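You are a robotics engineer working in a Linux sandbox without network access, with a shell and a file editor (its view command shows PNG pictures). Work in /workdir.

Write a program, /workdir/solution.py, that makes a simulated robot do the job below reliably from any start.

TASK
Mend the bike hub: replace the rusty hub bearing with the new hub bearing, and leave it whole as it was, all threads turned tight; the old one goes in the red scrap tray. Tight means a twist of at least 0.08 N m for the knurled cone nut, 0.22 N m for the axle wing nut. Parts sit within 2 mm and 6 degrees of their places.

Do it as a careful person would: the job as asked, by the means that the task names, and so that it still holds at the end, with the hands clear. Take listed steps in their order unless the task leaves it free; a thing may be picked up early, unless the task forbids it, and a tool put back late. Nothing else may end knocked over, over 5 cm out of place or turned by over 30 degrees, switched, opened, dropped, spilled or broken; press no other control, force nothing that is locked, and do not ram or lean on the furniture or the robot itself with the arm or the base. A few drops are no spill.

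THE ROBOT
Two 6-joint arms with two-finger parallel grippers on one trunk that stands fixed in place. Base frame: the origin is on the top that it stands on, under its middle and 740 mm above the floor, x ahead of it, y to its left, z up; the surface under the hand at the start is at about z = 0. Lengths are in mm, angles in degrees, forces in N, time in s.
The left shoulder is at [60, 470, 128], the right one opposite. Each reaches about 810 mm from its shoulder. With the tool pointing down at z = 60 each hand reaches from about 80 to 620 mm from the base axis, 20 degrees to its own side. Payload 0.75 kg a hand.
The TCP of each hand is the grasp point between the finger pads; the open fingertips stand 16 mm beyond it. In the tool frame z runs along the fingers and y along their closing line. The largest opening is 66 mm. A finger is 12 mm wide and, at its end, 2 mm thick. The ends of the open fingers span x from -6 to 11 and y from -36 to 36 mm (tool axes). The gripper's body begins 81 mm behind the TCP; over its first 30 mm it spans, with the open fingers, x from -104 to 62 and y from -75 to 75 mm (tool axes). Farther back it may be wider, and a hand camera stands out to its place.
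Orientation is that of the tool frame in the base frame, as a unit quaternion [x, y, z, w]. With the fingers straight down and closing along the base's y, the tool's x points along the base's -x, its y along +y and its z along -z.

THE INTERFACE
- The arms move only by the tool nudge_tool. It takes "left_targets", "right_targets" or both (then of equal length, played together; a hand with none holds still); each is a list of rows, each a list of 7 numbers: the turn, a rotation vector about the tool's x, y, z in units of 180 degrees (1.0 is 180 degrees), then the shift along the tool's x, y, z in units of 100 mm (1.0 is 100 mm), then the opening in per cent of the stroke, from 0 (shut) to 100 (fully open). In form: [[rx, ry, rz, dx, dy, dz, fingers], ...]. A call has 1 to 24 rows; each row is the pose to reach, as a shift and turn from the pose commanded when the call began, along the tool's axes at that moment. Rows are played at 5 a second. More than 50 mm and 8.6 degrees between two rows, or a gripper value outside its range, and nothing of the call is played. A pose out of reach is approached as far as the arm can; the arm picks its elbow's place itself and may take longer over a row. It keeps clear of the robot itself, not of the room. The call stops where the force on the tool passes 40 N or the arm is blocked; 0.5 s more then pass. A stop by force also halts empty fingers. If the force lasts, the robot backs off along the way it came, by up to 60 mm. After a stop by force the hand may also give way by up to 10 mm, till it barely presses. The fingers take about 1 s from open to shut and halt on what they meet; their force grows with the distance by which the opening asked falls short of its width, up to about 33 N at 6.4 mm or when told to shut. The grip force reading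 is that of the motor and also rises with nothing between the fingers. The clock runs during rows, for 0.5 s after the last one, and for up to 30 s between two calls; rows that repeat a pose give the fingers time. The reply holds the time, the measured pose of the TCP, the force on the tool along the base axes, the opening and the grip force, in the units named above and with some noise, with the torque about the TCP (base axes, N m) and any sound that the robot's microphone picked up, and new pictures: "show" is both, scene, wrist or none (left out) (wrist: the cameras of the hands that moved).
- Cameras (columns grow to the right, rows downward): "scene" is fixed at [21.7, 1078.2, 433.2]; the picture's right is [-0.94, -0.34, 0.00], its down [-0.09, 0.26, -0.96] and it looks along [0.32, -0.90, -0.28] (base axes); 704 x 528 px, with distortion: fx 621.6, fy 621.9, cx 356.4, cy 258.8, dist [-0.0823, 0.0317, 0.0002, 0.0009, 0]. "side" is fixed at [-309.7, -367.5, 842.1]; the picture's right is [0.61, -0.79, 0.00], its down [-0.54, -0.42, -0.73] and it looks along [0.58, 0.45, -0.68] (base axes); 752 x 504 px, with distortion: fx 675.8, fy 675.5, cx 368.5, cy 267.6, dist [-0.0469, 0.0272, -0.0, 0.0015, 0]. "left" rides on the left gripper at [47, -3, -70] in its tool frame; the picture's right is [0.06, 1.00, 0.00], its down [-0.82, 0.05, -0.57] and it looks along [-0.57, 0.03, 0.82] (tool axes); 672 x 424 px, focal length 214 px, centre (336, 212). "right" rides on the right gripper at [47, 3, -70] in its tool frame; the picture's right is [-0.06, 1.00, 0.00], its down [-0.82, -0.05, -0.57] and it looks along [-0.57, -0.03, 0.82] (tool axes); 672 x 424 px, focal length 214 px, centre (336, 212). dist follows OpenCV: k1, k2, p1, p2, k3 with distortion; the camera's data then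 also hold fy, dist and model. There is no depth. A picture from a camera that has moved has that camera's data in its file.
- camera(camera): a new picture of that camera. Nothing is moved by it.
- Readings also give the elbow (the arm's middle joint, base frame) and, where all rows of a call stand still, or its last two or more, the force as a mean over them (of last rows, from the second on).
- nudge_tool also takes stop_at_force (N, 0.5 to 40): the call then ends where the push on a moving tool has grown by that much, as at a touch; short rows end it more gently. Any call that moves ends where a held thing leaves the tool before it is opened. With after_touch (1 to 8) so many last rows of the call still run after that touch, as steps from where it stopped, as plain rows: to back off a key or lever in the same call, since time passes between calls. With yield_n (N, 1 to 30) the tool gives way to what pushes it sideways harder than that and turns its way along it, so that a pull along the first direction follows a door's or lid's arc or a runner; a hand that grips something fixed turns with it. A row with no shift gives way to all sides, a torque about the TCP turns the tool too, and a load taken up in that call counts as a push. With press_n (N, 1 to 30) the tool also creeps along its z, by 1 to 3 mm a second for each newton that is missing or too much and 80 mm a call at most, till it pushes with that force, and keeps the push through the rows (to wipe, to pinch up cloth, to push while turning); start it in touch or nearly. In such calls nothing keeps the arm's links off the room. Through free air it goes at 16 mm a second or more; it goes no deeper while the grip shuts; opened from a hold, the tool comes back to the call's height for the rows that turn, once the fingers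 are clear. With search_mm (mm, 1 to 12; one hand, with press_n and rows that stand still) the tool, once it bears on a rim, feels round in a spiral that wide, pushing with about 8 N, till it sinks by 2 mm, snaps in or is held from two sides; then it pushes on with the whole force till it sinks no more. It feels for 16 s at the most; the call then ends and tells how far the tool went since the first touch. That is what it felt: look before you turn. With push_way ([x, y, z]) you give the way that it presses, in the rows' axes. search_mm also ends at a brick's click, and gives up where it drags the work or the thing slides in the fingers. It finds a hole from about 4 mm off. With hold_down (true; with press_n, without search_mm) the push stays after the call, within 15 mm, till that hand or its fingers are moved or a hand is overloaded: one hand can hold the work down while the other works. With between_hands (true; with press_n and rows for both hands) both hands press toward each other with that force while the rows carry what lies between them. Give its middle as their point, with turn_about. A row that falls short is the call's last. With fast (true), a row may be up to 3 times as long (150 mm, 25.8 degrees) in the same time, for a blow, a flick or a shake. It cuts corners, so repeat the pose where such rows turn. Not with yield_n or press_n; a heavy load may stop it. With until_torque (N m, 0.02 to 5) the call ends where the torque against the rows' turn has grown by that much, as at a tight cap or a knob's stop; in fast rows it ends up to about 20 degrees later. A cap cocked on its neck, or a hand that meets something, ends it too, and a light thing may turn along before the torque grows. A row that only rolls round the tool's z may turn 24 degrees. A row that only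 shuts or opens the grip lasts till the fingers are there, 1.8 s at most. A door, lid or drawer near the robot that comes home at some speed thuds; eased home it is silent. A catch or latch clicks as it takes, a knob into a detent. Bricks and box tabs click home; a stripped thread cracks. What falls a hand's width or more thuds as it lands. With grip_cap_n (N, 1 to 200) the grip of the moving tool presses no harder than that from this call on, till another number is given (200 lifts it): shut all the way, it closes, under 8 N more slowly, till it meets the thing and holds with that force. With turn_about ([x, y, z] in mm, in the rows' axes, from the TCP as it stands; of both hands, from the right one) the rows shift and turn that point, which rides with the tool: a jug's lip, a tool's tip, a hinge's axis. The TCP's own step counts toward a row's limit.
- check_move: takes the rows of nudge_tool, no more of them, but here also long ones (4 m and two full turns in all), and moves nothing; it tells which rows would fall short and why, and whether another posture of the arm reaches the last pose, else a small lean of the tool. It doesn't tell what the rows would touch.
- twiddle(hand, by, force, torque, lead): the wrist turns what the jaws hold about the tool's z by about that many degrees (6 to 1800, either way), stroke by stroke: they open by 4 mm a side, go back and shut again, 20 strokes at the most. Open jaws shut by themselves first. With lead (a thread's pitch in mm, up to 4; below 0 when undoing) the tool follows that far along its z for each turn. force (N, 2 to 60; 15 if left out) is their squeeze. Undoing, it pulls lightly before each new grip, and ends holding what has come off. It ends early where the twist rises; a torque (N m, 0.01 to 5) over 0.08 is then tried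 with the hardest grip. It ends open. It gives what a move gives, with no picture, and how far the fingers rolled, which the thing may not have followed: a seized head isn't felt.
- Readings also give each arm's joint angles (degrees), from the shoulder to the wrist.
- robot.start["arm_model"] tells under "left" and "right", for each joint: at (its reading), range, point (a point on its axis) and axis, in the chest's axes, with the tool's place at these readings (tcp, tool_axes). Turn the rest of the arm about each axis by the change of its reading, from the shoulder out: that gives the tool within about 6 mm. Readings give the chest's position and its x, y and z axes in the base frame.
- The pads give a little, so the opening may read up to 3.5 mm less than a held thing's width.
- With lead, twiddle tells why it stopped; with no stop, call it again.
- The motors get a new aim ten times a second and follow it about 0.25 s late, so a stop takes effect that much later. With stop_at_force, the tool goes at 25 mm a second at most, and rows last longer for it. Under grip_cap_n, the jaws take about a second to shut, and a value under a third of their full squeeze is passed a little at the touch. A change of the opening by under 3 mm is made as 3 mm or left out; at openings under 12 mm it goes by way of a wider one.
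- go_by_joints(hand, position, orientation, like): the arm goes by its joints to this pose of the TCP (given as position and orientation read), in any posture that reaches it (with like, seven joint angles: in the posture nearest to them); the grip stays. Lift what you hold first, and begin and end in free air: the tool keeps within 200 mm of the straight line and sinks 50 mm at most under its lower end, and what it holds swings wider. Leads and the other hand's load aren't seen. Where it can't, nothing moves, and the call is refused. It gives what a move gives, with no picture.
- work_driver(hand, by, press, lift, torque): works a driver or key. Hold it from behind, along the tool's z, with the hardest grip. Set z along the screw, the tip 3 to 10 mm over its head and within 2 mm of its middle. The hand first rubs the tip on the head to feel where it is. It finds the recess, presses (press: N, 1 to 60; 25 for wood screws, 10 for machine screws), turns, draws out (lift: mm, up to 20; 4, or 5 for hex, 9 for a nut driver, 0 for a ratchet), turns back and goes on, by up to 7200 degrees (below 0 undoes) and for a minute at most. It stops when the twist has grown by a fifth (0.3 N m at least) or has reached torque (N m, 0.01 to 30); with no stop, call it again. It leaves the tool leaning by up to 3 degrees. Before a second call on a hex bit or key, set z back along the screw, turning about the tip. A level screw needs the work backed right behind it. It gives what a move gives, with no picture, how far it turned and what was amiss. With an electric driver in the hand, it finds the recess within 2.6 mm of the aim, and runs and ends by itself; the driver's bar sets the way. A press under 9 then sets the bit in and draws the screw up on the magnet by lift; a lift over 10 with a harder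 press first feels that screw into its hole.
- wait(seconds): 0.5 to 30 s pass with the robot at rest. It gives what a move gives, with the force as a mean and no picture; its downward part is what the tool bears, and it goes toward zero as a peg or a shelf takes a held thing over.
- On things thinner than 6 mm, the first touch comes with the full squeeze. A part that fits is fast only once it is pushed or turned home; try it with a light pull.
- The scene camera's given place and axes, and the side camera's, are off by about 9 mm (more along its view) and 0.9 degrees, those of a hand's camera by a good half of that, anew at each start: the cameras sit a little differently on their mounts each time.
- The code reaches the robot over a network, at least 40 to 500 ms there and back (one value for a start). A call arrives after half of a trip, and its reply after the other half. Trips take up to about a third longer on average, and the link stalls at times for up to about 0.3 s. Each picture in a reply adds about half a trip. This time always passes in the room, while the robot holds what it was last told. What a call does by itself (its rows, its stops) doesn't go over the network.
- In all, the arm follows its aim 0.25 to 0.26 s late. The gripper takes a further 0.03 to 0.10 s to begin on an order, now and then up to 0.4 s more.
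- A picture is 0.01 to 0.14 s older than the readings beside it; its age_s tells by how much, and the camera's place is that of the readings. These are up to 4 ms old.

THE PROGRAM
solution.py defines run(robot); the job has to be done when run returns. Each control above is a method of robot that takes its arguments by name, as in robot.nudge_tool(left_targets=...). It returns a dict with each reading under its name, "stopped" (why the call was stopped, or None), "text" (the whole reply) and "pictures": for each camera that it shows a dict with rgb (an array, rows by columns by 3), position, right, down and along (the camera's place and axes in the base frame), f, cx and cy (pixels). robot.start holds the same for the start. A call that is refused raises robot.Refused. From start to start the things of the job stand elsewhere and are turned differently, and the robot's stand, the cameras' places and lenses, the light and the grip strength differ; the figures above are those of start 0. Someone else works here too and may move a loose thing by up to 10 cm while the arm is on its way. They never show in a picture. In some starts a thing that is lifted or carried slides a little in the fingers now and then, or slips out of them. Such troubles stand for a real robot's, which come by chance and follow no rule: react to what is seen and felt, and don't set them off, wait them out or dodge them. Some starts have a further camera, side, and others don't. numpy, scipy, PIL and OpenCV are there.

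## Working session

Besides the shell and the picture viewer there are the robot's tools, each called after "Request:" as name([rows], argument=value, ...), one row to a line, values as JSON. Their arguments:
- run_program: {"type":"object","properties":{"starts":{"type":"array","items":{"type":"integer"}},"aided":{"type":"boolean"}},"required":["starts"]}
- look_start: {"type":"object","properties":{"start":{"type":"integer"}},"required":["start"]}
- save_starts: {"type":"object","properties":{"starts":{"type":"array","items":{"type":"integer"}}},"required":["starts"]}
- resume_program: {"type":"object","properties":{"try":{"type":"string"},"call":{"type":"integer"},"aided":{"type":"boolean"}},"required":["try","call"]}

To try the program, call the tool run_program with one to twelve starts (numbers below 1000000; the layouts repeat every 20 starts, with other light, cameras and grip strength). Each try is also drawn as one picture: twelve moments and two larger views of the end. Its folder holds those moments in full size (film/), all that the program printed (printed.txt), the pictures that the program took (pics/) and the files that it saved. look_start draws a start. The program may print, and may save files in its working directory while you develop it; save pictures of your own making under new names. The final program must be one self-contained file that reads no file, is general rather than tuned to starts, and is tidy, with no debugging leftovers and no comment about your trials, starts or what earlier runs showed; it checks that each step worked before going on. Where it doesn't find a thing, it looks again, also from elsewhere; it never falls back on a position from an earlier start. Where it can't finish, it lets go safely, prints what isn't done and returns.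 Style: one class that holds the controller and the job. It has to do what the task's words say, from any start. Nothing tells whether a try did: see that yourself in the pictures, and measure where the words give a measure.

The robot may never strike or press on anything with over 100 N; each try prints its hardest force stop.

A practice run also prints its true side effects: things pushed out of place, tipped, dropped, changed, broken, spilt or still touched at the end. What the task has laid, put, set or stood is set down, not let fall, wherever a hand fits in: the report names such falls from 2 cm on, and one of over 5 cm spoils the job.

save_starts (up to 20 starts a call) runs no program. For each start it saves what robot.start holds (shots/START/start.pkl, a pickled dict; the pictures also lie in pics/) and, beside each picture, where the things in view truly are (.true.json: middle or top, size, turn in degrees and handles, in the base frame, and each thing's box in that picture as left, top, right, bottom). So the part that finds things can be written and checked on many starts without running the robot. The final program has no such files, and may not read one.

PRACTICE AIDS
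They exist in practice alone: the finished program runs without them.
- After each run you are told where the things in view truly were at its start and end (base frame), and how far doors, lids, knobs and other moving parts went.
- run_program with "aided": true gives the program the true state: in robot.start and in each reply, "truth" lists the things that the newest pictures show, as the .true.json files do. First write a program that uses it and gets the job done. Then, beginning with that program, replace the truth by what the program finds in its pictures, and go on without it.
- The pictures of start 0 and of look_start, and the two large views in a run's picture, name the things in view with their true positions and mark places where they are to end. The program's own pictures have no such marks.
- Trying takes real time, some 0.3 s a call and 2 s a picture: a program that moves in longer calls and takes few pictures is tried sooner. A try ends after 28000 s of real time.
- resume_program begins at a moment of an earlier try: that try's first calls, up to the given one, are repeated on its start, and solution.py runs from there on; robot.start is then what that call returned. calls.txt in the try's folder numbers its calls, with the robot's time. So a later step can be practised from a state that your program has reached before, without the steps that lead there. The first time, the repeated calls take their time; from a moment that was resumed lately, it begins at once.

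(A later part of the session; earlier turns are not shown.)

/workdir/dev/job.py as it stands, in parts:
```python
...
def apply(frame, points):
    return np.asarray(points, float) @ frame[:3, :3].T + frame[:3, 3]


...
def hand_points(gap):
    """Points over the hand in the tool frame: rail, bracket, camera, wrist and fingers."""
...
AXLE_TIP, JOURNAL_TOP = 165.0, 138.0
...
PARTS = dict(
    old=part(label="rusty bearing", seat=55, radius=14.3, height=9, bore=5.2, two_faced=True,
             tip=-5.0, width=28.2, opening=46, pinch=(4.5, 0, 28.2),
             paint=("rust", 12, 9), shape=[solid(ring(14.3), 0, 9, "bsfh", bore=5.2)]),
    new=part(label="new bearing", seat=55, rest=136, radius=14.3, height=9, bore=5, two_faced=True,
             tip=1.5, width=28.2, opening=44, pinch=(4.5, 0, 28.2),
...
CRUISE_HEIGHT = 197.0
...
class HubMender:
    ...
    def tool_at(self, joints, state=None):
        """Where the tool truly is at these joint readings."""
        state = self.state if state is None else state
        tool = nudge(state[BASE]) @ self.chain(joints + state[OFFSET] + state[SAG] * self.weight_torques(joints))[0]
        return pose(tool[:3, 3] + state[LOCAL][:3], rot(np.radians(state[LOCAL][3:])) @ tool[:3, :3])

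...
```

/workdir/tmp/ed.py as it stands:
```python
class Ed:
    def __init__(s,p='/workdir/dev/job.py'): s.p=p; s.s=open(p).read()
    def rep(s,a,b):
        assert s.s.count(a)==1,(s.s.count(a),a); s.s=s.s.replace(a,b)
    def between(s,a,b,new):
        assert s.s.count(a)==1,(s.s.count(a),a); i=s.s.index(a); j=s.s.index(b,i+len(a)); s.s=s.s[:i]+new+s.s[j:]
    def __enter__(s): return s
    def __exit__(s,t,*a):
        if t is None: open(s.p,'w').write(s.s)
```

```bash
cd /workdir; sed -n 1130,1580p solution.py
```

```text
        this, fits = PARTS[name], []
        for lean in this.leans + (None,):
            turns = all_turns(this) if lean is None else turns_at(this, [lean])
            axes = np.eye(3) if lean is None else [UP] * (len(turns) > 1)
            score, frame = self.fit_silhouette(views, name, place, turns, reach, axes)
            middle, bottom = apply(frame, this.middle), self.bottom_of(name, frame)
            floor = self.floor_at(middle) if lean is not None else np.clip(bottom, 0, self.floor_at(middle))
            if np.linalg.norm(middle[:2] - self.axle) < 33 and bottom > 20:
                floor = min(bottom, AXLE_TIP)
            propped = np.linalg.norm(middle[:2] - self.axle) < 90 or self.over_tray(middle, this.radius)
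            score -= 0.012 * np.clip(abs(bottom - floor) - 2, 0, 20) + (0.03 if propped else 0.08) * (lean is None)
            fits.append((score, raised(frame, floor - bottom)))
        return sorted(fits, key=lambda fit: -fit[0])

    def floor_at(self, place):
        """The height of what a thing lies on there: the stand's plate, the tray or the table."""
        if (np.abs(apply(inverse(self.hub_frame()), place)[:2]) < STAND[0]["outline"][0]).all():
            return STAND[0]["high"]
        return TRAY.floor * self.over_tray(place)

    def over_tray(self, place, margin=0.0):
        return self.tray is not None and (np.abs(apply(inverse(self.tray), place)[:2]) < TRAY.half + margin).all()

    @staticmethod
    def bottom_of(name, frame):
        return apply(frame, np.vstack(PARTS[name].lumps))[:, 2].min()

    def spot_part(self, views, name):
        """Where the part may be, the likeliest first: scores and places."""
        this, spots = PARTS[name], []
        for place in self.likely_places(views, name):
            score, frame = self.lay_out(views, name, place, max(12, 0.8 * this.radius))[0]
            middle = apply(frame, this.middle)
            if self.beside_fixed(middle[None])[0]:
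                score -= max(self.fit_silhouette(self.first_views, name, middle, [frame[:3, :3]], 4)[0], 0)
            apart = all(np.linalg.norm(middle - other) > 12 for _, other in spots)
            if apart and np.linalg.norm(middle - self.pivots[0]) < REACH:
                spots.append((score, middle))
        return sorted(spots, key=lambda spot: -spot[0])

    def see_standing(self, views, name, place, least):
        """Checks whether the part stands upright on the table near a place; if so, notes where."""
        fits = [self.match(view, name, upright(*place[:2]), flat_grid(8, 1), LOOSE_SPREAD) for view in views]
        share, frame = max(fits, key=lambda fit: fit[0])
        if share > least:
            self.loose[name] = frame
        return share > least

    def look_closely(self, name, place):
        """Slanting views of a place from three sides, from as near as there is room."""
        views, rooms, hub, shape = [], self.room_map(), inverse(self.hub_frame()), self.hub_shape(name)[len(FOOT):]
        for side in (-110, 0, 110):
            choices = lattice(around(45, 15), (0, 15, 30), (50, 80, 120))
            turns = [hand_turn(self.outward(place) + side + aside, tilt) for aside, tilt, _ in choices]
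            targets = [pose(place + UP * 12 - turn[:, 2] * (far + PARTS[name].height / 2), turn)
                       for turn, far in zip(turns, choices[:, 2])]
            eyes = [apply(hub, (target @ self.mount())[:3, 3]) for target in targets]
            screened = np.array([place[2] < 100 and hidden(shape, apply(hub, place[None]), eye, 12)[0] for eye in eyes])
            costs = np.abs(choices - (0, 15, 0)) @ (0.05, 0.3, 0.2) + 40 * screened
            target, _ = self.roomiest(targets, 66, rooms, costs, least=8)
            if target is not None:
                self.travel(target, 66)
                views.append(self.look())
        return views

    def match_askew(self, view, name, middle):
        """Seeks a part that hangs askew round the axle by its edges. Returns how well it fits and its frame."""
        this, room, screens = PARTS[name], self.in_camera(view), [(AXLE, self.in_camera(view, self.hub_frame()))]
        frames = [room @ pose(middle - turn @ this.middle, turn @ spin(by))
                  for turn in turns_at(this, (14, 28), 10) for by in (0, 5.6, 11.2, 16.9)]
        guess = best_placing(view, self.outline(view, this.shape, screens), frames, flat_grid(9, 1) @ room[:3, :3].T)
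        return self.match(view, name, inverse(room) @ guess, flat_grid(0, 1), (3, 3, 3, 5, 5), screens)

    def identify(self, views, name, place):
        """How the part lies at a place, by close views of it: a score and a frame."""
        fits = self.lay_out(views, name, place, 18)
        score, frame = next(fit for fit in fits if lean_of(fit[1]) < 0.1)
        by_edges = [[self.match(view, name, frame, flat_grid(5, 1), LOOSE_SPREAD) for view in views]]
        if name == "sprocket" and place[2] > 100:
            by_edges.append([self.match_askew(view, name, np.r_[self.axle, 130]) for view in views[:3]])
        for edges in by_edges:
            share, best = max(edges, key=lambda fit: fit[0])
            agreed = [share for share, other in edges if np.linalg.norm((other - best)[:2, 3]) < 4]
            if share > 0.6:
                fits.append((score + 0.5 * max(np.mean(sorted(agreed + [0])[-2:]) - 0.55, 0.01), best))
        return max(fits, key=lambda fit: fit[0])

    def doubt(self, place):
        """How much less a place counts for having been tried in vain."""
        return 0.1 * sum(np.linalg.norm(place[:2] - other) < 25 for other in self.doubted)

    def find_part(self, name, near):
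        """Seeks a part, however it lies: first near a place, then all over the table."""
        self.loose.pop(name, None)
        merit, best, aside = -np.inf, None, 35 * (self.failures % 3 - 1)
        for places, sides in (([near], (-110, 0, 110)), (SURVEY_PLACES, (-80, 80))):
            views = list(filter(None, [self.look_down_on(place, side + aside) for place in places for side in sides]))
            spots = sorted(self.spot_part(views, name) if views else [], key=lambda spot: self.doubt(spot[1]) - spot[0])
            for promise, place in spots[:3]:
                if promise < max(0.1, merit - 0.15) or (best is not None and np.linalg.norm(place - middle) < 15):
                    continue
                close = self.look_closely(name, place)
                score, frame = self.identify(close + views * (len(close) < 2), name, place)
                score = min(score, promise + 0.3) + 0.1 * (frame[2, 3] > 100)
                if score > 0.2 and score - self.doubt(place) > merit:
                    merit, best, middle = score - self.doubt(place), frame, apply(frame, PARTS[name].middle)
            if merit > 0.32:
                break
        if best is None:
            raise RuntimeError(f"the {PARTS[name].label} was not found")
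        self.loose[name] = best

    def spot_tray(self, views):
        """Finds the tray as the red oblong of the right size."""
        points = np.dstack([MAP_CELLS, np.full(MAP_SIZE[:2], TRAY.rim - 3)])
        seen = [(view, apply(self.in_camera(view), points)) for view in views]
        red, table = (np.any([sample(view, view.colours[colour], there) for view, there in seen], 0)
                      for colour in ("red", "table"))
        labels, count = ndimage.label(ndimage.binary_opening(red & ~table, iterations=2))
        for label in range(1, count + 1):
            centre, sides, turn = cv2.minAreaRect(MAP_CELLS[labels == label].astype(np.float32))
            if np.abs(np.sort(sides)[::-1] - TRAY.half * 2).max() < 22:
                self.tray = upright(*centre, 0, turn + 90 * (sides[0] < sides[1]))
                return True
        return False

    # ------------------------------------------------------------ room to move

    def map_heights(self, views):
        """Whatever lies in front of bare table or tray in some view is free; the rest may be taken."""
        self.heights = np.full(MAP_SIZE[:2], MAP_STEP[2] * MAP_SIZE[2])
        for view in views:
            bare = ndimage.binary_closing(view.colours["table"] | view.colours["red"], iterations=2)
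            for height in np.arange(MAP_SIZE[2]) * MAP_STEP[2]:
                open_cells = self.heights > height
                points = np.c_[MAP_CELLS[open_cells], np.full(open_cells.sum(), height)]
                free = sample(view, bare, apply(self.in_camera(view), points))
                self.heights[open_cells] = np.where(free, height, self.heights[open_cells])
        self.clear_map(self.axle, 72)

    def clear_map(self, place, radius):
        """Takes a known thing out of the map of heights."""
        self.heights = ndimage.grey_opening(self.heights * (np.linalg.norm(MAP_CELLS - place, axis=2) > radius), (4, 4))

    def raise_overhangs(self):
        """What adjoins a tall thing may be its overhang, and so counts as tall; not so the trunk and the arm's foot."""
        labels, _ = ndimage.label((self.heights > 0) & (np.linalg.norm(MAP_CELLS, axis=2) > 75))
        self.heights[np.isin(labels, labels[(self.heights > 200) & (labels > 0)])] = self.heights.max()
        foot = MAP_CELLS - self.pivots[0][:2]
        plate = (np.abs(np.linalg.norm(foot, axis=2) - 97) < 25) & (foot[..., 0] > -70)
        self.heights[plate] = np.minimum(self.heights[plate], 16)

    def room_map(self, without=()):
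        """The distance from each cell of space to the nearest thing; within things it is negative."""
        heights = self.heights.astype(float)
        posts = TRUNK + [(frame[:2, 3], PARTS[name].radius, frame[2, 3] + PARTS[name].height)
                         for name, frame in self.loose.items() if name not in without]
        cells = np.dstack([MAP_CELLS, np.zeros(MAP_SIZE[:2])])
        if "hub" not in without:
            posts += [(self.axle, 5, AXLE_TIP)] + [(self.axle, PARTS[name].radius, height + PARTS[name].height)
                                                   for name, height in self.stack.items()]
            for body in STAND[:2]:
                inside = (np.abs(apply(inverse(self.hub_frame()), cells)[..., :2]) < body["outline"][0] + 1).all(2)
                heights = np.maximum(heights, inside * (body["high"] + 4))
        if self.tray is not None:
            inset = (TRAY.half - np.abs(apply(inverse(self.tray), cells)[..., :2])).min(2)
            heights = np.maximum(heights, ((inset > -3) & ((inset < 8) | ("tray" not in without))) * TRAY.rim)
        for place, radius, top in posts:
            heights = np.maximum(heights, (np.linalg.norm(MAP_CELLS - place, axis=2) < radius + 1) * top)
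        free = heights[..., None] <= np.arange(MAP_SIZE[2]) * MAP_STEP[2]
        depth = np.maximum(ndimage.distance_transform_edt(~free, MAP_STEP) - MAP_STEP[0], 0)
        return ndimage.distance_transform_edt(free, MAP_STEP) - depth

    @staticmethod
    def room_at(rooms, points):
        return ndimage.map_coordinates(rooms, ((points - MAP_START) / MAP_STEP).T, order=1, mode="nearest") - 2

    def roomiest(self, targets, openings, rooms, costs=None, moves=((0, 70),), least=-3):
        """Of some poses, the reachable one that leaves the hand most room at least cost; and that room.

        The arm must also manage each of `moves` from there: a turn about the vertical and a rise.
        """
        hands = {opening: hand_points(opening) for opening in np.unique(openings)}
        room = np.full(len(targets), np.inf)
        for index, (target, opening) in enumerate(zip(targets, np.broadcast_to(openings, len(targets)))):
            for turn, _ in moves:
                hand = apply(pose(target[:3, 3], spin(turn) @ target[:3, :3]), hands[opening])
                room[index] = min(room[index], self.room_at(rooms, hand).min(), 40 * (hand[:, 2].min() - 0.9))
        costs = np.array([0.25 * tilt_of(target) for target in targets] if costs is None else costs, float)
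        for index, target in enumerate(targets):
            roll = wrap(turn_of(target) - self.outward(target[:3, 3]) - 100 * self.failures)
            costs[index] += 0.02 * abs(roll) + 0.5 * self.stretch(raised(target, 25))
        patience = 12
        for index in np.argsort(costs - np.minimum(room, 20) - 2 * np.minimum(room, 8) - 10 * np.minimum(room, 2)):
            target = targets[index]
            joints = self.reach(target) if room[index] > least and patience else None
            if joints is None or abs(joints[5]) > ROLL_END + 5 or joints[4] < 28:
                continue
            onward = [pose(target[:3, 3] + UP * rise, spin(turn) @ target[:3, :3]) for turn, rise in moves]
            if all(self.solve(frame, joints) is not None for frame in onward):
                if self.route(target):
                    return target, room[index]
                patience -= 1
        return None, -9

    @staticmethod
    def grip_pose(name, frame, heading, tilt=0.0, tip=None):
        """The tool's pose for the usual grip; heading and tilt are counted in the part's frame."""
        turn, tip = hand_turn(heading, tilt), PARTS[name].tip if tip is None else tip
        pad = turn @ (0 if PARTS[name].pitch else 2, 0, 12 + min(tip, 0) * 0.8)
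        lowest = min((turn @ (x, 0, 16))[2] for x in (-2, 8))
        return frame @ pose((-pad[0], -pad[1], tip - lowest), turn)

    def usual_grips(self, name, tilts, tip=None):
        first, step = PARTS[name].grips
        return [self.grip_pose(name, np.eye(4), heading, tilt, tip)
                for heading in range(first, first + 360, step) for tilt in tilts]

    def footing(self, name):
        """An upright frame under the middle of a loose part."""
        return upright(*apply(self.loose[name], PARTS[name].middle)[:2], self.bottom_of(name, self.loose[name]))

    def grips_of(self, name):
        """The ways to take a loose part, each with the tool's pose in the part's frame.

        The usual grip is best. A part that does not stand can be pinched so as to turn it over. Failing both,
        it is taken roughly, from any side, just to bring it to a better place.
        """
        this, frame, (height, offset, width) = PARTS[name], self.loose[name], PARTS[name].pinch
        grips = [SimpleNamespace(kind="usual", tool=tool, width=this.width, opening=this.opening, cost=0)
                 for tool in self.usual_grips(name, GRIP_TILTS, max(this.tip, 1.5))]
        if lean_of(frame) > 0.1:
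            tools = [pose(UP * height, hand_turn(heading, tilt)) @ pose((-2.5, offset, -11))
                     for heading in ((90, 270) if this.winged else range(0, 360, 15)) for tilt in range(-180, 180, 5)]
            opening = min(1.4 * width, width + 16, 66)
            grips += [SimpleNamespace(kind="turning", tool=tool, width=width, opening=opening, cost=8)
                      for tool in tools]
        for grip in grips:
            slant = 180 - lean_of(grip.tool)
            grip.cost += 0.25 * slant + 2 * max(slant - 46, 0) + 4 * (grip.tool[2, 0] > 0.01)
            grip.cost += 12 * (slant > 3 and this.pitch > 0)
        grips = [grip for grip in grips if (frame @ grip.tool)[2, 2] < -0.6]
        for heading, tilt in lattice(range(0, 360, 15), GRIP_TILTS) if this.winged or lean_of(frame) > 0.1 else ():
            tool = inverse(frame) @ self.grip_pose(name, self.footing(name), heading, tilt, 2.5)
            span = 2 * np.abs(apply(inverse(tool), np.vstack(this.lumps))[:, 1]).max()
            if span < 60:
                opening = min(span + 12, 66)
                grips.append(SimpleNamespace(kind="rough", tool=tool, width=5, opening=opening, cost=0.25 * abs(tilt)))
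        return grips

    def choose_grip(self, name):
        frame, grips = self.loose[name], self.grips_of(name)
        under = ["tray"] * bool(self.over_tray(frame[:3, 3])) + ["hub"] * bool(frame[2, 3] > 110)
        rooms = self.room_map([name] + under)
        for rough, least in ((False, 3), (True, 3), (None, -3 - min(2 * self.failures, 8))):
            chosen = [grip for grip in grips if rough in (None, grip.kind == "rough")]
            targets = [frame @ grip.tool for grip in chosen]
            openings, costs = [grip.opening for grip in chosen], [grip.cost for grip in chosen]
            target, _ = self.roomiest(targets, openings, rooms, costs, least=least)
            if target is not None:
                grip = next(grip for grip, other in zip(chosen, targets) if other is target)
                return grip
        raise RuntimeError(f"the {PARTS[name].label} is out of reach")

    def holding_poses(self, place, turns):
        """The tool's poses that hold the part upright at a place, in these turns."""
        return [upright(*place, turn) @ inverse(self.grasp) for turn in turns]

    def standing_poses(self, place, turns):
        """The tool's poses that set the held part down at a place, as upright as the hand's bulk allows.

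        If it would not tip onto its foot from there, it is laid on its side instead.
        """
        this, points = PARTS[self.held], hand_points(self.gap)
        behind_fingers = points[:, 2] < -60
        tipping = int(np.degrees(np.arctan2(this.radius, this.height / 2)))
        for lean in (*range(0, tipping, 3), *this.leans[1:]):
            leaning = pose(turn=rot(np.radians(lean) * unit(np.cross(-inverse(self.grasp)[:3, 2], UP))))
            leaning = raised(leaning, -self.bottom_of(self.held, leaning))
            hand = apply(leaning @ inverse(self.grasp), points)
            if hand[behind_fingers, 2].min() > 6 and (leaning @ inverse(self.grasp))[2, 2] < -0.35:
                break
        leaning = raised(leaning, max(2 - hand[:, 2].min(), 0))
        return [upright(*place, turn) @ leaning @ inverse(self.grasp) for turn in turns]

    def choose_spot(self):
        """The tool's pose that sets the held part on a free spot of the table."""
        rooms, radius = self.room_map(), PARTS[self.held].radius
        spots = np.c_[lattice(around(320, 16), around(320, 16)) + self.axle, np.zeros(41 ** 2)]
        room = np.minimum(self.room_at(rooms, spots) - radius, spots[:, 0])
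        out = np.linalg.norm(spots[:, :2] - self.pivots[0][:2], axis=1)
        score = (np.minimum(room, 50) - 0.2 * np.maximum(np.linalg.norm(spots[:, :2] - self.axle, axis=1), 150)
                 - 0.2 * np.maximum(out, 460) + 0.5 * np.minimum(out, 290))
        score += 0.25 * np.minimum(self.room_at(self.fixed_rooms, spots + UP * 150), 130)
        if "new" in self.loose:
            score += 0.3 * np.minimum(np.linalg.norm(spots - self.loose["new"][:3, 3], axis=1), 130)
        stance = self.standing_poses((0, 0, 0), range(0, 360, 30))
        for index in [index for index in np.argsort(-score) if room[index] > 15][:150]:
            passage = np.linspace((*self.axle, CRUISE_HEIGHT), spots[index] + UP * CRUISE_HEIGHT, 12)[4:]
            if self.room_at(rooms, passage).min() > 20:
                targets = [pose(spots[index]) @ frame for frame in stance]
                target, clear = self.roomiest(targets, PARTS[self.held].opening, rooms)
                if clear > 18 and self.arm_room(self.reach(target)) > (25 if self.failures % 2 else 5):
                    return target
        raise RuntimeError("there is no free spot on the table")

    # ------------------------------------------------------------ handling

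    @property
    def gripped(self):
        return -4.5 - self.neck < self.gap - self.width < 4.5

    @property
    def slant(self):
        """The angle between the fingers and the held part's axis."""
        return 180 - lean_of(self.grasp)

    def grip(self, name, frame, width=None):
        """Shuts the fingers on a part that stands at `frame`."""
        self.fingers(0)
        self.width, self.neck = width or PARTS[name].width, PARTS[name].neck
        if width and self.gap > 0.6 * width:
            self.width = self.gap
        if not self.gripped:
            raise RuntimeError(f"the fingers missed the {PARTS[name].label}")
        self.note_grasp(frame)

    def note_grasp(self, frame):
        self.first_grasp = self.grasp = inverse(self.tool) @ frame
        if abs(self.grasp[1, 3]) < 4:
            self.grasp[1, 3] = 0

    def check_grip(self):
        if not self.gripped:
            raise RuntimeError(f"the {PARTS[self.held].label} slipped out")

    def check_load(self):
        """Looks, and makes sure that the part is still in the fingers. The view tells whether its seat is known."""
        view = self.look()
        self.check_grip()
        usual = abs(self.width - PARTS[self.held].width) < 4.5 and self.slant < 50
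        view.sure = usual and self.see_held(view, self.held)
        return view

    def pick_up(self, name):
        """Takes a loose part. Tells whether it is sure to sit in the usual grip.

        A standing part has to be seen again on the way down. One that lies askew has just been measured from
        several sides, which a single view can refine but not refute.
        """
        if name not in self.loose:
            self.find_part(name, self.tool[:2, 3])
        this, first, grip = PARTS[name], self.loose[name], self.choose_grip(name)

        def target():
            frame = self.loose[name]
            return (frame if this.grips[1] > 15 else pose(frame[:3, 3], first[:3, :3])) @ grip.tool
        self.travel(raised(target(), 35), grip.opening)
        for height, reach in ((4, 9), (0, 4)):
            if not self.see_loose(self.look(), name, reach) and lean_of(first) < 0.1:
                raise RuntimeError(f"the {this.label} is not where it was")
            if height:
                self.go(raised(target(), height + 1), 10)
                self.settle(raised(target(), height), 1.5, 2, 2)
        self.settle(target(), 1.2, 0.8)
        stands = grip.kind == "usual" and lean_of(first) < 0.1
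        frame = self.footing(name) if grip.kind == "rough" else self.loose[name]
        self.grip(name, frame, None if stands else grip.width)
        self.held = name
        del self.loose[name]
        self.rise(30, 10)
        return self.check_load().sure and grip.kind == "usual"

    def set_down(self, target):
        """Lowers the held part till it stands, lets go and looks at it."""
        name, slant = self.held, self.slant
        self.go(raised(target, 8), 15)
        self.settle(raised(target, 6), 2.5, 3, 2)
        for depth in (0.5, 2.5, 4.5):
            self.go(raised(target, -depth), 3, free=False)
            self.check_grip()
            if self.reply["left_wrist_force"][2] > 10:
                break
        if self.tool[2, 3] > target[2, 3] + 9:
            raise RuntimeError(f"the {PARTS[name].label} met something on its way down")
        frame = self.tool @ self.grasp
        self.loose[name] = upright(*frame[:2, 3], self.floor_at(frame[:3, 3]), turn_of(frame))
        self.let_go(PARTS[name].opening if slant < 50 else 0)
        if slant > 50:
            self.go(self.tool @ pose((0, 0, -45)), 6, free=False)
        self.rise(35)
        return self.look()

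    def park(self):
        """Sets the held part on a free spot. One that was held askew is turned over in steps till it stands."""
        name = self.held
        for _ in range(4):
            target = self.choose_spot()
            self.travel(raised(target, 40))
            self.check_load()
            place = target @ self.first_grasp
            choices = self.standing_poses((*apply(place, PARTS[name].middle)[:2], 0), range(0, 360, 3))
            nearest = min(choices, key=lambda frame: np.abs(miss_of(frame, target)[3:]).sum())
            if self.see_loose(self.set_down(nearest), name, 6, 0.7):
                return
            self.find_part(name, place[:2, 3])
            if lean_of(self.loose[name]) < 0.1:
                return
            self.pick_up(name)
        raise RuntimeError(f"the {PARTS[name].label} does not come to stand")

    def find_tray(self):
        known = [] if self.tray is None else [self.tray[:2, 3] + offset for offset in ((0, 0), (-20, 90), (60, 0))]
        for place in known + list(SURVEY_PLACES[::-1]):
            view = self.look_down_on(place)
            if view and self.spot_tray([view]):
                return
        raise RuntimeError("the scrap tray was not found")

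    def in_tray(self, name):
        return self.over_tray(self.loose[name][:3, 3]) and self.loose[name][2, 3] < 22

    def lay_in_tray(self):
        """Lays the held bearing in the tray."""
        places = apply(self.tray, lattice((0, -25, 25), (0,), (TRAY.floor,)))
        targets = [target for place in places for target in self.standing_poses(place, range(0, 360, 15))]
        target, _ = self.roomiest(targets, 40, self.room_map(["tray"]))
        if target is None:
            raise RuntimeError("the scrap tray is out of reach")
        place = target @ self.grasp
        self.travel(raised(target, 45))
        view = self.check_load()
        floor = apply(self.in_camera(view, place), polar(26, np.arange(0, 360, 15), 0))
        table, red = (sample(view, view.colours[colour], floor) for colour in ("table", "red"))
        if table.mean() > 0.1 or not red.any():
            raise RuntimeError("the scrap tray has moved")
        if not self.see_loose(self.set_down(raised(target, place[2, 3] - (target @ self.grasp)[2, 3])), "old", 6, 0.45):
            self.find_part("old", place[:2, 3])
        if not self.in_tray("old"):
            raise RuntimeError("the rusty bearing is not in the tray")

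    # ------------------------------------------------------------ at the axle

    def on_axle(self, name):
        return upright(*self.axle, self.stack[name], self.turns.get(name, 0))

    def close_in(self, name, way):
        """Brings the open fingers round the top part; for a nut, with the wrist set for a stroke this way."""
        this = PARTS[name]
        if this.pitch:
            heading, tilt = self.outward(self.axle) - way * (ROLL_END - 2 if this.grips[1] == 15 else 70), 0
```

```bash
cd /workdir; sed -n 1580,2040p solution.py
```

```text
            heading, tilt = self.outward(self.axle) - way * (ROLL_END - 2 if this.grips[1] == 15 else 70), 0
        else:
            bearing, rise = name in BEARINGS, AXLE_TIP + 25 - self.stack[name]
            targets = [self.on_axle(name) @ grip for grip in self.usual_grips(name, (38, 32) if bearing else (0,))]
            moves = [(turn, by) for turn in ((-SWING, SWING) if bearing else (0,)) for by in (0, rise)]
            costs = [-0.4 * tilt_of(target) for target in targets]
            best, _ = self.roomiest(targets, this.opening, self.room_map(["hub"]), costs, moves)
            if best is None:
                raise RuntimeError("the axle is out of reach")
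            heading, tilt = turn_of(best), tilt_of(best)

        def target():
            frame = self.on_axle(name)
            fitting = wrap(turn_of(frame) + this.grips[0] - heading, this.grips[1]) if this.grips[1] > 15 else 0
            return self.grip_pose(name, pose(frame[:3, 3]), heading + fitting, tilt)
        self.travel(raised(target(), 30), this.opening)
        view = self.look()
        if self.see_on_axle(view, name, self.stack[name], self.stack[name]) is None:
            raise RuntimeError(f"the {this.label} is not on the axle as expected")
        self.see_hub(view)
        if abs(wrap(turn_of(target()) - turn_of(self.tool))) > 20:
            self.travel(raised(target(), 30))
        self.go(raised(target(), 3), 10)
        self.settle(raised(target(), 2), 1.5, 2, 2)
        self.see_hub(self.look())
        self.settle(target(), *((0.8, 0.9) if this.pitch else (1.3, 1.2)))

    def regrip(self, name, back):
        """Opens, rolls back and shuts on the nut again at its present height."""
        self.fingers(PARTS[name].opening)
        self.roll(back)
        self.settle(self.grip_pose(name, pose(self.on_axle(name)[:3, 3]), turn_of(self.tool)), 1.0, 0.9, 4)
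        self.grip(name, self.on_axle(name))

    def pulls_free(self, name):
        """Pulls lightly at the gripped nut and tells whether it comes along; if not, the hand goes back."""
        start, height, gap = self.tool, self.held_height, self.gap
        self.aimed, self.held = self.joints.copy(), None
        for by in (3, 6, 9):
            self.go(raised(start, by), 1.5, free=False)
            if self.gap < gap - 1.2 or self.tool[2, 3] < start[2, 3] + by - 3.8:
                break
        else:
            if self.see_held(self.look(), name) and self.gap > gap - 1.2 and self.held_height > height + 4.5:
                self.held = name
                return True
        if self.gripped:
            self.go(start, 3, free=False)
        return False

    def unscrew(self, name):
        this = PARTS[name]
        self.tight.discard(name)
        for _ in range(int(11 * 360 / this.stroke)):
            angle = min(this.stroke, ROLL_END - self.joints[5])
            rise = min(this.pitch * angle / 360, this.entry + 0.5 - self.stack[name])
            self.roll(angle, rise)
            self.stack[name] += rise
            self.turns[name] = turn_of(self.tool @ self.grasp)
            self.note_grasp(self.on_axle(name))
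            if self.stack[name] > this.entry - 0.3 * this.pitch and self.pulls_free(name):
                return
            self.regrip(name, -this.stroke)
        raise RuntimeError(f"the {this.label} does not come off")

    def take_hold(self, name, way=+1):
        self.close_in(name, way)
        self.grip(name, self.on_axle(name))

    def work_up(self, name):
        """Brings a bearing to the top of its journal. It creeps out of the fingers, so it is gripped anew often."""
        while self.stack[name] < JOURNAL_TOP - 14:
            self.held, low = name, self.stack[name]
            goal = min(low + 24, JOURNAL_TOP - 5)
            self.twist_up(goal)
            self.let_go(PARTS[name].opening)
            self.rise(30)
            height = self.see_on_axle(self.look(), name, low, goal + 6)
            if height is None or height < low + 2:
                raise RuntimeError(f"the {PARTS[name].label} has not come up")
            self.stack[name] = height
            self.take_hold(name)

    def take_off(self, name):
        """Takes the top part off the axle."""
        self.take_hold(name)
        if name in BEARINGS:
            self.work_up(name)
        if PARTS[name].pitch:
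            self.unscrew(name)
        self.held = name
        del self.stack[name]
        self.draw_off()

    def twist_up(self, goal):
        """Works a tight bearing up its journal, twisting it to and fro so that a light pull will do."""
        start, foot, height, climb = self.tool, upright(*self.axle), 9.0, 8.0
        self.aimed = self.joints.copy()
        for _ in range(40):
            if self.held_height > goal - 3:
                return
            climb = min(climb, goal - self.held_height)
            path = [self.aimed]
            for step in range(1, 17):
                turn = SWING * (0, 0.5, 1, 0.5, 0, -0.5, -1, -0.5)[step % 8]
                target = foot @ upright(z=height + climb * step / 16, turn=turn) @ inverse(foot) @ start
                path += self.line(target, path[-1])[-1:]
            self.follow(path[1:], free=False)
            self.check_grip()
            pull, risen = -self.reply["left_wrist_force"][2], self.tool[2, 3] - start[2, 3]
            height = min(height + climb, risen + 14)
            climb = np.clip(climb * (1.5 if pull < 11 else 0.7 if pull > 16 else 1), 4, 24)
        raise RuntimeError(f"the {PARTS[self.held].label} is stuck")

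    def draw_off(self):
        """Draws the held part up the axle and off."""
        if self.held in BEARINGS:
            self.twist_up(JOURNAL_TOP + 6)
        self.aimed = self.joints.copy()
        turn = self.tool[:3, :3]
        self.go(pose((*self.axle, AXLE_TIP + 25) - turn @ self.grasp[:3, 3], turn), 8, free=False)
        self.see_hub(self.check_load())

    def over_axle(self, height, turn):
        """The tool's pose that holds the part on the axle's line; a nut is held with the tool upright."""
        target = self.holding_poses((*self.axle, height), [turn])[0]
        if PARTS[self.held].pitch:
            level = hand_turn(self.outward(self.axle) + ROLL_END - 2)
            return pose((*self.axle, height) - level @ self.grasp[:3, 3], level)
        return target

    @property
    def off_axle(self):
        return (self.tool @ self.grasp)[:2, 3] - self.axle

    @property
    def clear_of_axle(self):
        return np.linalg.norm(self.off_axle) > 10 or self.held_height > AXLE_TIP + 5

    def fit_to_mount(self):
        """Whether the grip lets the held part go on the axle."""
        this = PARTS[self.held]
        depth = this.tip - (apply(inverse(self.grasp), [(-2, 0, 16), (8, 0, 16)]))[:, 2].min()
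        centred = np.hypot(*self.grasp[:2, 3]) < 2.5 and self.slant < 5
        return depth > -this.leeway and (centred if this.pitch else self.slant < (50 if self.held == "new" else 25))

    def aim(self, height, turn):
        """Brings the held part to a height on the axle's line, checked by sight."""
        self.go(self.over_axle(height + 2, turn), 8)
        self.settle(self.over_axle(height + 2, turn), 1.5, 2.5, 2)
        view = self.check_load()
        if not (view.sure and self.fit_to_mount()):
            raise RuntimeError(f"the {PARTS[self.held].label} has shifted in the fingers")
        self.see_hub(view)
        self.settle(self.over_axle(height, turn), 0.7, 2, 4)

    def feel_down(self, shoulder, height, turn, patience=8):
        """Lowers the held part past a shoulder to a height in short steps, steering it back to the axle's line.

        If it stays blocked, it is lifted and tried a little aside, in a spiral, as long as its patience lasts.
        """
        stalls = tries = 0
        for _ in range(12 + 4 * patience):
            ring_step = max(tries - 1, 0) if patience else self.failures
            aside = polar(0.8 * np.sqrt(ring_step), 137.5 * ring_step + 50 * self.failures, 0)
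            twist = turn + (4 + 2 * self.failures) * np.sin(2 * ring_step)
            if stalls > 1 and patience:
                lifted, stalls = pose(aside) @ self.over_axle(self.held_height + 2.5, twist), 0
                self.go(lifted, 4, free=False)
                self.settle(lifted, 0.6, 1.5, 3)
            before, self.aimed = self.held_height, self.joints.copy()
            steer = aside + (aside - [*self.off_axle, 0]) * (1.0 if stalls else 0.2)
            self.go(pose(steer) @ self.over_axle(before - 3.5, twist), 4, free=False)
            self.check_grip()
            if self.held_height < height:
                return True
            touching = self.held_height < shoulder + 1.5 or self.reply["left_wrist_force"][2] > 7
            if not touching:
                self.learn_lag()
            stalls = stalls + 1 if touching and before - self.held_height < 0.8 else 0
            tries += stalls > 1 and (patience > 0 or np.linalg.norm(self.off_axle - aside[:2]) < 0.8)
            if tries > patience:
                break
        return False

    def lower(self, height, turn, pace=4.0):
        """Lowers the held part along the axle toward a height."""
        self.go(self.over_axle(height, turn), pace, free=False)
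        if self.held == "shell":
            self.stack["new"] = np.clip(self.held_height - 2, PARTS["new"].seat, self.stack["new"])
        self.check_grip()

    def enter(self, turn):
        """Brings the held part onto the axle, past each shoulder that could catch it."""
        this = PARTS[self.held]
        self.travel(self.over_axle(AXLE_TIP + 24, turn))
        self.see_hub(self.check_load())
        for shoulder in this.shoulders:
            self.aim(shoulder + 3, turn)
            if shoulder - 4 < this.entry:
                self.feel_down(shoulder, this.entry - 1, turn, 0)
            elif not self.feel_down(shoulder, shoulder - 4, turn):
                raise RuntimeError(f"the {this.label} does not go on")

    def choose_turn(self):
        """The turn in which the held part goes on. Shell and sprocket have to mesh, if possible as they first stood."""
        name, turns, costs = self.held, np.arange(0, 360, 15), None
        if name in ("shell", "sprocket"):
            turns = (self.first_turns["sprocket"] if name == "shell" else self.turns["shell"]) + np.arange(0, 360, 120)
            costs = 8 * (np.abs(wrap(turns - self.first_turns[name])) > 60) * (self.failures < 2)
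        target, _ = self.roomiest(self.holding_poses((*self.axle, max(PARTS[name].seat, 100)), turns),
                                  PARTS[name].opening, self.room_map(["hub"]), costs)
        if target is None:
            raise RuntimeError("the axle is out of reach")
        return turn_of(target @ self.grasp)

    def slide_on(self):
        """Slides the held part down the axle; the shell drives the bearing home before it."""
        name, this, turn = self.held, PARTS[self.held], self.choose_turn()
        rest = this.rest
        self.enter(turn)
        if name == "shell":
            self.lower(rest + 4, turn, 5)
            aim = rest - 6
            while aim > rest - 42:
                before = self.held_height
                self.lower(aim, turn)
                push = self.reply["left_wrist_force"][2]
                if (self.held_height < rest + 2 and before - self.held_height < 1 and push > 20) or push > 33:
                    break
                aim -= np.clip((35 - push) / 4, 1.5, 4)
        else:
            self.lower(rest - 4, turn, 5)
        height = self.held_height
        if height > rest + 3.5:
            raise RuntimeError(f"the {this.label} does not go all the way down")
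        self.stack[name], self.turns[name] = rest, turn
        if name == "shell":
            self.stack["new"] = PARTS["new"].seat
        self.let_go(this.opening)

    def start_thread(self):
        """Sets the held nut on its thread and turns it till it is fast."""
        name, this = self.held, PARTS[self.held]
        self.enter(0)
        if self.held_height > this.entry + 2.5:
            raise RuntimeError(f"the {this.label} does not go on")
        angle = self.joints[5] + ROLL_END
        self.roll(-angle, -this.pitch * angle / 360, until_torque=0.25)
        if self.pulls_free(name):
            raise RuntimeError(f"the thread of the {this.label} did not take")
        self.stack[name], self.turns[name] = this.entry - this.pitch * angle / 360, turn_of(self.tool @ self.grasp)
        self.regrip(name, this.stroke)

    def twist(self):
        """The twist on the nut, less the wrist's own friction."""
        return self.reply["left_moment"][2] - self.idle_twist

    def wrench(self, name):
        """Turns on in small steps; tells whether the nut resists with the twist asked for."""
        twists = []
        while self.joints[5] > -ROLL_END - 6 and len(twists) < 36:
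            self.roll(-2.5)
            twists.append(self.twist())
            if len(twists) > 1 and min(twists[-2:]) > PARTS[name].twist:
                return True
            if len(twists) > 7 and max(twists[-6:]) < 0.06:
                return False
        return len(twists) == 36 and np.median(twists[-20:]) > 0.65 * PARTS[name].twist

    def screw_down(self, name):
        """Runs the gripped nut down its thread, slowly over the last turn, and tightens it."""
        this, idle = PARTS[name], []
        for _ in range(int(14 * 360 / this.stroke)):
            start = self.joints[5]
            angle = min(this.stroke, start + ROLL_END)
            near = self.stack[name] - this.pitch * angle / 360 < this.seat + 0.5 * this.pitch
            ran = self.roll(-angle, -this.pitch * angle / 360, 4 if near else 22.5, until_torque=0.1 if near else 0.25)
            self.stack[name] = max(self.stack[name] + this.pitch * (self.joints[5] - start) / 360, this.seat)
            if ran and not near:
                idle.append(self.reply["left_moment"][2])
                self.idle_twist = np.clip(np.median(idle), 0.03, 0.15)
            centred = np.linalg.norm(self.tool[:2, 3] - self.axle) < 4
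            if centred and (not ran or self.twist() > 0.12) and self.wrench(name):
                self.tight.add(name)
                self.let_go(this.opening)
                return
            back = (ROLL_END + 3 - self.joints[5]) // this.grips[1] * this.grips[1]
            self.regrip(name, min(back, this.stroke))
        raise RuntimeError(f"the {this.label} does not get tight")

    def check_seat(self, name):
        """Backs off and makes sure that the part sits where it should."""
        rest = PARTS[name].rest
        self.rise(35)
        view = self.look()
        self.see_hub(view)
        height = self.see_on_axle(view, name, rest - 2, rest + 14)
        if height is None or height > rest + 3:
            raise RuntimeError(f"the {PARTS[name].label} is not in its place")
        self.stack[name] = rest

    # ------------------------------------------------------------ the job

    def look_at_hub(self, side, tilt, back, height):
        heading = self.outward(self.axle) + side
        self.travel(pose(polar(-back, heading, height) + [*self.axle, 0], hand_turn(heading, tilt)), 66)
        return self.look()

    def survey(self):
        """Finds the hub, calibrates the arm round it and maps the table."""
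        self.see_fingers(self.last_view(), 15)
        self.clear_right_hand()
        views, seen = [self.find_hub()], 0
        for side, tilt, back, height in HUB_VIEWS:
            views.append(self.look_at_hub(side, tilt, back, height))
            self.see_fingers(views[-1])
            seen += self.see_hub(views[-1], 14)
        if seen < 3:
            raise RuntimeError("the hub could not be measured")
        self.spot_tray(views)
        self.map_heights(views)
        self.first_views, self.fixed_rooms = views, None
        if not any(self.see_standing(views, "new", place, 0.7) for _, place in self.spot_part(views, "new")):
            self.find_part("new", self.axle)
        self.clear_map(self.loose["new"][:2, 3], 26)
        self.raise_overhangs()
        self.fixed_rooms = self.room_map(["hub", "new"])

    def remove(self, name):
        if name == "old":
            self.find_tray()
        if name in self.stack:
            self.take_off(name)
        elif not self.held:
            self.pick_up(name)
        if name == "old":
            self.lay_in_tray()
        else:
            self.park()

    def measure_shell(self):
        """Measures anew, from three sides, how the shell on the axle is turned."""
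        turns, seat = [self.turns["shell"]], PARTS["shell"].seat
        for side in (-80, 0, 80):
            self.turns.pop("shell", None)
            if self.see_on_axle(self.look_at_hub(side, 0, 0, 195), "shell", seat, seat) is not None:
                turns.append(self.turns["shell"])
            self.turns["shell"] = min(turns[::-1], key=lambda turn: np.abs(wrap(np.subtract(turns, turn), 120)).sum())

    def install(self, name):
        this = PARTS[name]
        if name in self.stack and self.stack[name] > max(this.entry, this.rest) + 3:
            self.take_off(name)
        if name == "sprocket" and name not in self.stack and self.failures % 2:
            if self.held:
                self.park()
            self.measure_shell()
        if name not in self.stack:
            sure = self.check_load().sure if self.held else self.pick_up(name)
            if not (sure and self.fit_to_mount()):
                self.park()
                if not (self.pick_up(name) and self.fit_to_mount()):
                    raise RuntimeError(f"the {this.label} is not held as it should be")
            if this.pitch:
                self.start_thread()
            else:
                self.slide_on()
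        elif this.pitch and name not in self.tight:
            self.take_hold(name, -1)
        if this.pitch and name not in self.tight:
            self.screw_down(name)
        self.check_seat(name)

    def locate(self, name, near):
        """Finds a lost part, on the axle or anywhere else."""
        self.stack.pop(name, None)
        self.loose.pop(name, None)
        for side in (0, 70) if np.linalg.norm(near - self.axle) < 60 else ():
            view = self.look_at_hub(side, 25, 55, 215)
            self.see_hub(view, 4)
            height = self.see_on_axle(view, name, PARTS[name].seat, AXLE_TIP)
            if height is not None:
                self.stack[name] = max(height, PARTS[name].seat)
                return
        self.find_part(name, near)
        frame = self.loose[name]
        if lean_of(frame) < 0.1 and np.linalg.norm(frame[:2, 3] - self.axle) < 4:
            self.stack[name], self.turns[name] = max(frame[2, 3], PARTS[name].seat), turn_of(self.loose.pop(name))

    def recover(self, name):
        """After a failed step: gets the hand clear and finds out where the part is."""
        if self.held and self.gripped:
            if self.clear_of_axle:
                return self.rise(30)
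            on_journal = name in BEARINGS and self.held_height < JOURNAL_TOP - 4
            if not on_journal and (not PARTS[name].pitch or self.pulls_free(name)):
                return self.draw_off()
        if self.held or self.gap < self.opening - 4 or not self.opening:
            self.last_place = self.tool[:2, 3]
        elif name in self.loose or name in self.stack:
            self.last_place = self.loose[name][:2, 3] if name in self.loose else self.axle
        if name in self.loose:
            self.doubted.append(self.loose[name][:2, 3])
        self.let_go(PARTS[name].opening if self.gap > 3 else 20)
        self.rise(40)
        self.locate(name, self.last_place)

    def discard(self, name):
        """Makes sure that the rusty bearing is still in the tray, and puts it there again if not."""
        self.find_tray()
        view = self.look_down_on(self.tray[:2, 3], height=150) if name in self.loose and self.in_tray(name) else None
        if not (view and self.see_loose(view, name, 12, 0.45)):
            self.find_part(name, self.tray[:2, 3])
        if not self.in_tray(name):
            self.remove(name)

    def attempt(self, step, name):
        """Does a step; after a failure it sorts things out and tries again."""
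        self.doubted = []
        for self.failures in range(8):
            try:
                if self.failures and name:
                    self.recover(name)
                return step(name) if name else step()
            except (RuntimeError, self.robot.Refused) as trouble:
                if self.failures == 7:
                    raise

    def back_off(self):
        """Leaves the hand empty and clear of the work, as far as that can be done."""
        carrying = self.held and self.gripped and self.clear_of_axle
        for step in [self.park] * bool(carrying) + [lambda: self.let_go(50), lambda: self.rise(70)]:
            try:
                step()
            except (RuntimeError, self.robot.Refused) as trouble:
                print(f"While backing off: {trouble}.")

    def mend(self):
        """Works through the steps. A rusty bearing that is lost on its way to the tray does not hold up the rest."""
        while self.steps:
            step, name = self.steps[0]
            try:
                self.attempt(getattr(self, step), name)
            except (RuntimeError, self.robot.Refused) as trouble:
                self.back_off()
                if (step, name) != ("remove", "old") or name in self.stack:
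                    undone = [f"{step} the {PARTS[name].label if name else 'table'}" for step, name in self.steps]
                    print(f"Gave up, as {trouble}. Not done: {', '.join(undone)}.")
                    return
            self.steps.pop(0)
        self.back_off()
        print("The hub is mended, both nuts are tight and the rusty bearing is in the tray.")


def run(robot):
    HubMender(robot).mend()
```

```bash
cd /workdir; cat > tmp/e26.py <<'EOF'
import sys; sys.path.insert(0,'tmp')
from ed import Ed
with Ed() as e:
    e.rep('''                room = [self.tall_room(joints) for joints in [up[-1], down[-1]] + across]
''','''                room = [self.tall_room(joints) for joints in [up[-1], down[-1]] + across]
                if self.grazes_hub([up[-1], *across, down[-1]]):
                    if self.tool_at(up[-1])[2, 3] > CRUISE_HEIGHT:
                        continue
                    room.append(-100)
''')
    e.rep('''    def tall_room(self, joints):
''','''    def grazes_hub(self, path):
        """Whether the hand comes near the hub on a path along which the arm cannot keep it high."""
        low = [self.tool_at(joints)[2, 3] < CRUISE_HEIGHT for joints in path]
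        steps = [np.linspace(path[k], path[k + 1], 4) for k in range(len(path) - 1) if low[k] or low[k + 1]]
        radius = max([5] + [PARTS[name].radius for name in self.stack]) + 14
        hands = (apply(self.tool_at(joints), hand_points(66)) for step in steps for joints in step)
        return any((np.linalg.norm(hand[hand[:, 2] < AXLE_TIP + 6, :2] - self.axle, axis=1) < radius).any()
                   for hand in hands)

    def tall_room(self, joints):
''')
EOF
python3 tmp/e26.py; ls tmp/*.py | head -80; grep -n "def restore" -A30 dev/*.py | head -60; ls -t tmp/t_*.py | head -5
```

```text
tmp/ba0.py
tmp/built.py
tmp/cal1.py
tmp/cal2.py
tmp/cal3.py
tmp/cal4.py
tmp/col.py
tmp/e1.py
tmp/e10.py
tmp/e11.py
tmp/e12.py
tmp/e13.py
tmp/e14.py
tmp/e15.py
tmp/e16.py
tmp/e17.py
tmp/e18.py
tmp/e19.py
tmp/e2.py
tmp/e20.py
tmp/e21.py
tmp/e22.py
tmp/e23.py
tmp/e24.py
tmp/e25.py
tmp/e26.py
tmp/e3.py
tmp/e4.py
tmp/e5.py
tmp/e6.py
tmp/e7.py
tmp/e8.py
tmp/e9.py
tmp/ed.py
tmp/fr.py
tmp/hand.py
tmp/job_041.py
tmp/job_before_wrap.py
tmp/kp.py
tmp/lay.py
tmp/lint.py
tmp/ls.py
tmp/ortho.py
tmp/sol.py
tmp/solution_045.py
tmp/solution_054.py
tmp/t1.py
tmp/t2.py
tmp/t3.py
tmp/t4.py
tmp/t5.py
tmp/t_arm.py
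tmp/t_cov.py
tmp/t_drop.py
tmp/t_ev.py
tmp/t_f.py
tmp/t_f2.py
tmp/t_fore.py
tmp/t_g.py
tmp/t_h.py
tmp/t_held.py
tmp/t_id.py
tmp/t_j.py
tmp/t_map.py
tmp/t_new.py
tmp/t_park.py
tmp/t_reach.py
tmp/t_s.py
tmp/t_sil.py
tmp/t_sil2.py
tmp/t_sl2.py
tmp/t_slide.py
tmp/t_st.py
tmp/t_turn0.py
tmp/t_turn1.py
tmp/t_turn2.py
tmp/t_turn3.py
tmp/t_turn4.py
tmp/t_turn5.py
tmp/t_w.py
dev/rig.py:69:def restore(v,c=None):
dev/rig.py-70-    """controller and view as at the time of a picture; with c given, only its readings are replaced"""
dev/rig.py-71-    d=pickle.loads(v['snap'])
dev/rig.py-72-    if c is None:
dev/rig.py-73-        c=Dev.__new__(Dev); c.__dict__.update(d); c.views=[]; c.robot=SimpleNamespace(n=v['n'],check_move=lambda **k:{'text':''}); c.revive()
dev/rig.py-74-    else: c.reply=d['reply']; c.joints=d['joints']; c.robot.n=v['n']
dev/rig.py-75-    c.reply['pictures']={'left':v['picture']}
dev/rig.py-76-    return c
dev/rig.py-77-class Dropper(Dev):
dev/rig.py-78-    """practice only: lets each part fall once per step, to exercise the recovery"""
dev/rig.py-79-    phases=('remove','install'); names=None; seed=0
dev/rig.py-80-    def note(s,*a):
dev/rig.py-81-        Dev.note(s,*a)
dev/rig.py-82-        if a[0] in('identified','set down','grip') or a[0]=='TROUBLE':
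dev/rig.py-83-            key={'old':'rusty','new':'new hub'}.get(a[1],a[1] or 'zzz'); T=[t for t in getattr(s,'truth',[]) if key in t['name']]
dev/rig.py-84-            if T: Dev.note(s,'   truth',T[0]['centre'],'tilt',T[0].get('tilt'),'yaw',T[0].get('yaw'))
dev/rig.py-85-    def last_view(s):
dev/rig.py-86-        if 'truth' in s.reply:
dev/rig.py-87-            new={t['name']:t for t in getattr(s,'truth',[])}; new.update({t['name']:t for t in s.reply['truth']}); s.truth=list(new.values())
dev/rig.py-88-        return Dev.last_view(s)
dev/rig.py-89-    def travel(s,target,opening=None):
dev/rig.py-90-        done=s.__dict__.setdefault('dropped',set())
dev/rig.py-91-        if s.held and s.steps[0] not in done and s.steps[0][0] in s.phases and (s.names is None or s.held in s.names):
dev/rig.py-92-            done.add(s.steps[0]); rng=np.random.default_rng([s.seed,s.robot.n,int(abs(s.axle[0])*10)])
dev/rig.py-93-            if s.steps[0][0]=='remove' and rng.random()<0.6:
dev/rig.py-94-                off=polar(rng.uniform(1.5,9),rng.uniform(0,360),-rng.uniform(0,15)); s.go(pose(off)@s.tool); how=off
dev/rig.py-95-            else:
dev/rig.py-96-                path=s.route(target); k=int(rng.uniform(0.1,0.7)*len(path))+1; s.aimed=s.joints.copy(); s.follow(path[:k]); how='on the way'
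dev/rig.py-97-            Dev.note(s,'DROP',s.held,how,(s.tool@s.grasp)[:3,3])
dev/rig.py-98-            s.fingers(min(s.gap+9,66)); s.fingers(0); raise RuntimeError('dropped for practice')
dev/rig.py-99-        return Dev.travel(s,target,opening)
tmp/t_park.py
tmp/t_sl2.py
tmp/t_arm.py
tmp/t_fore.py
tmp/t_slide.py
```

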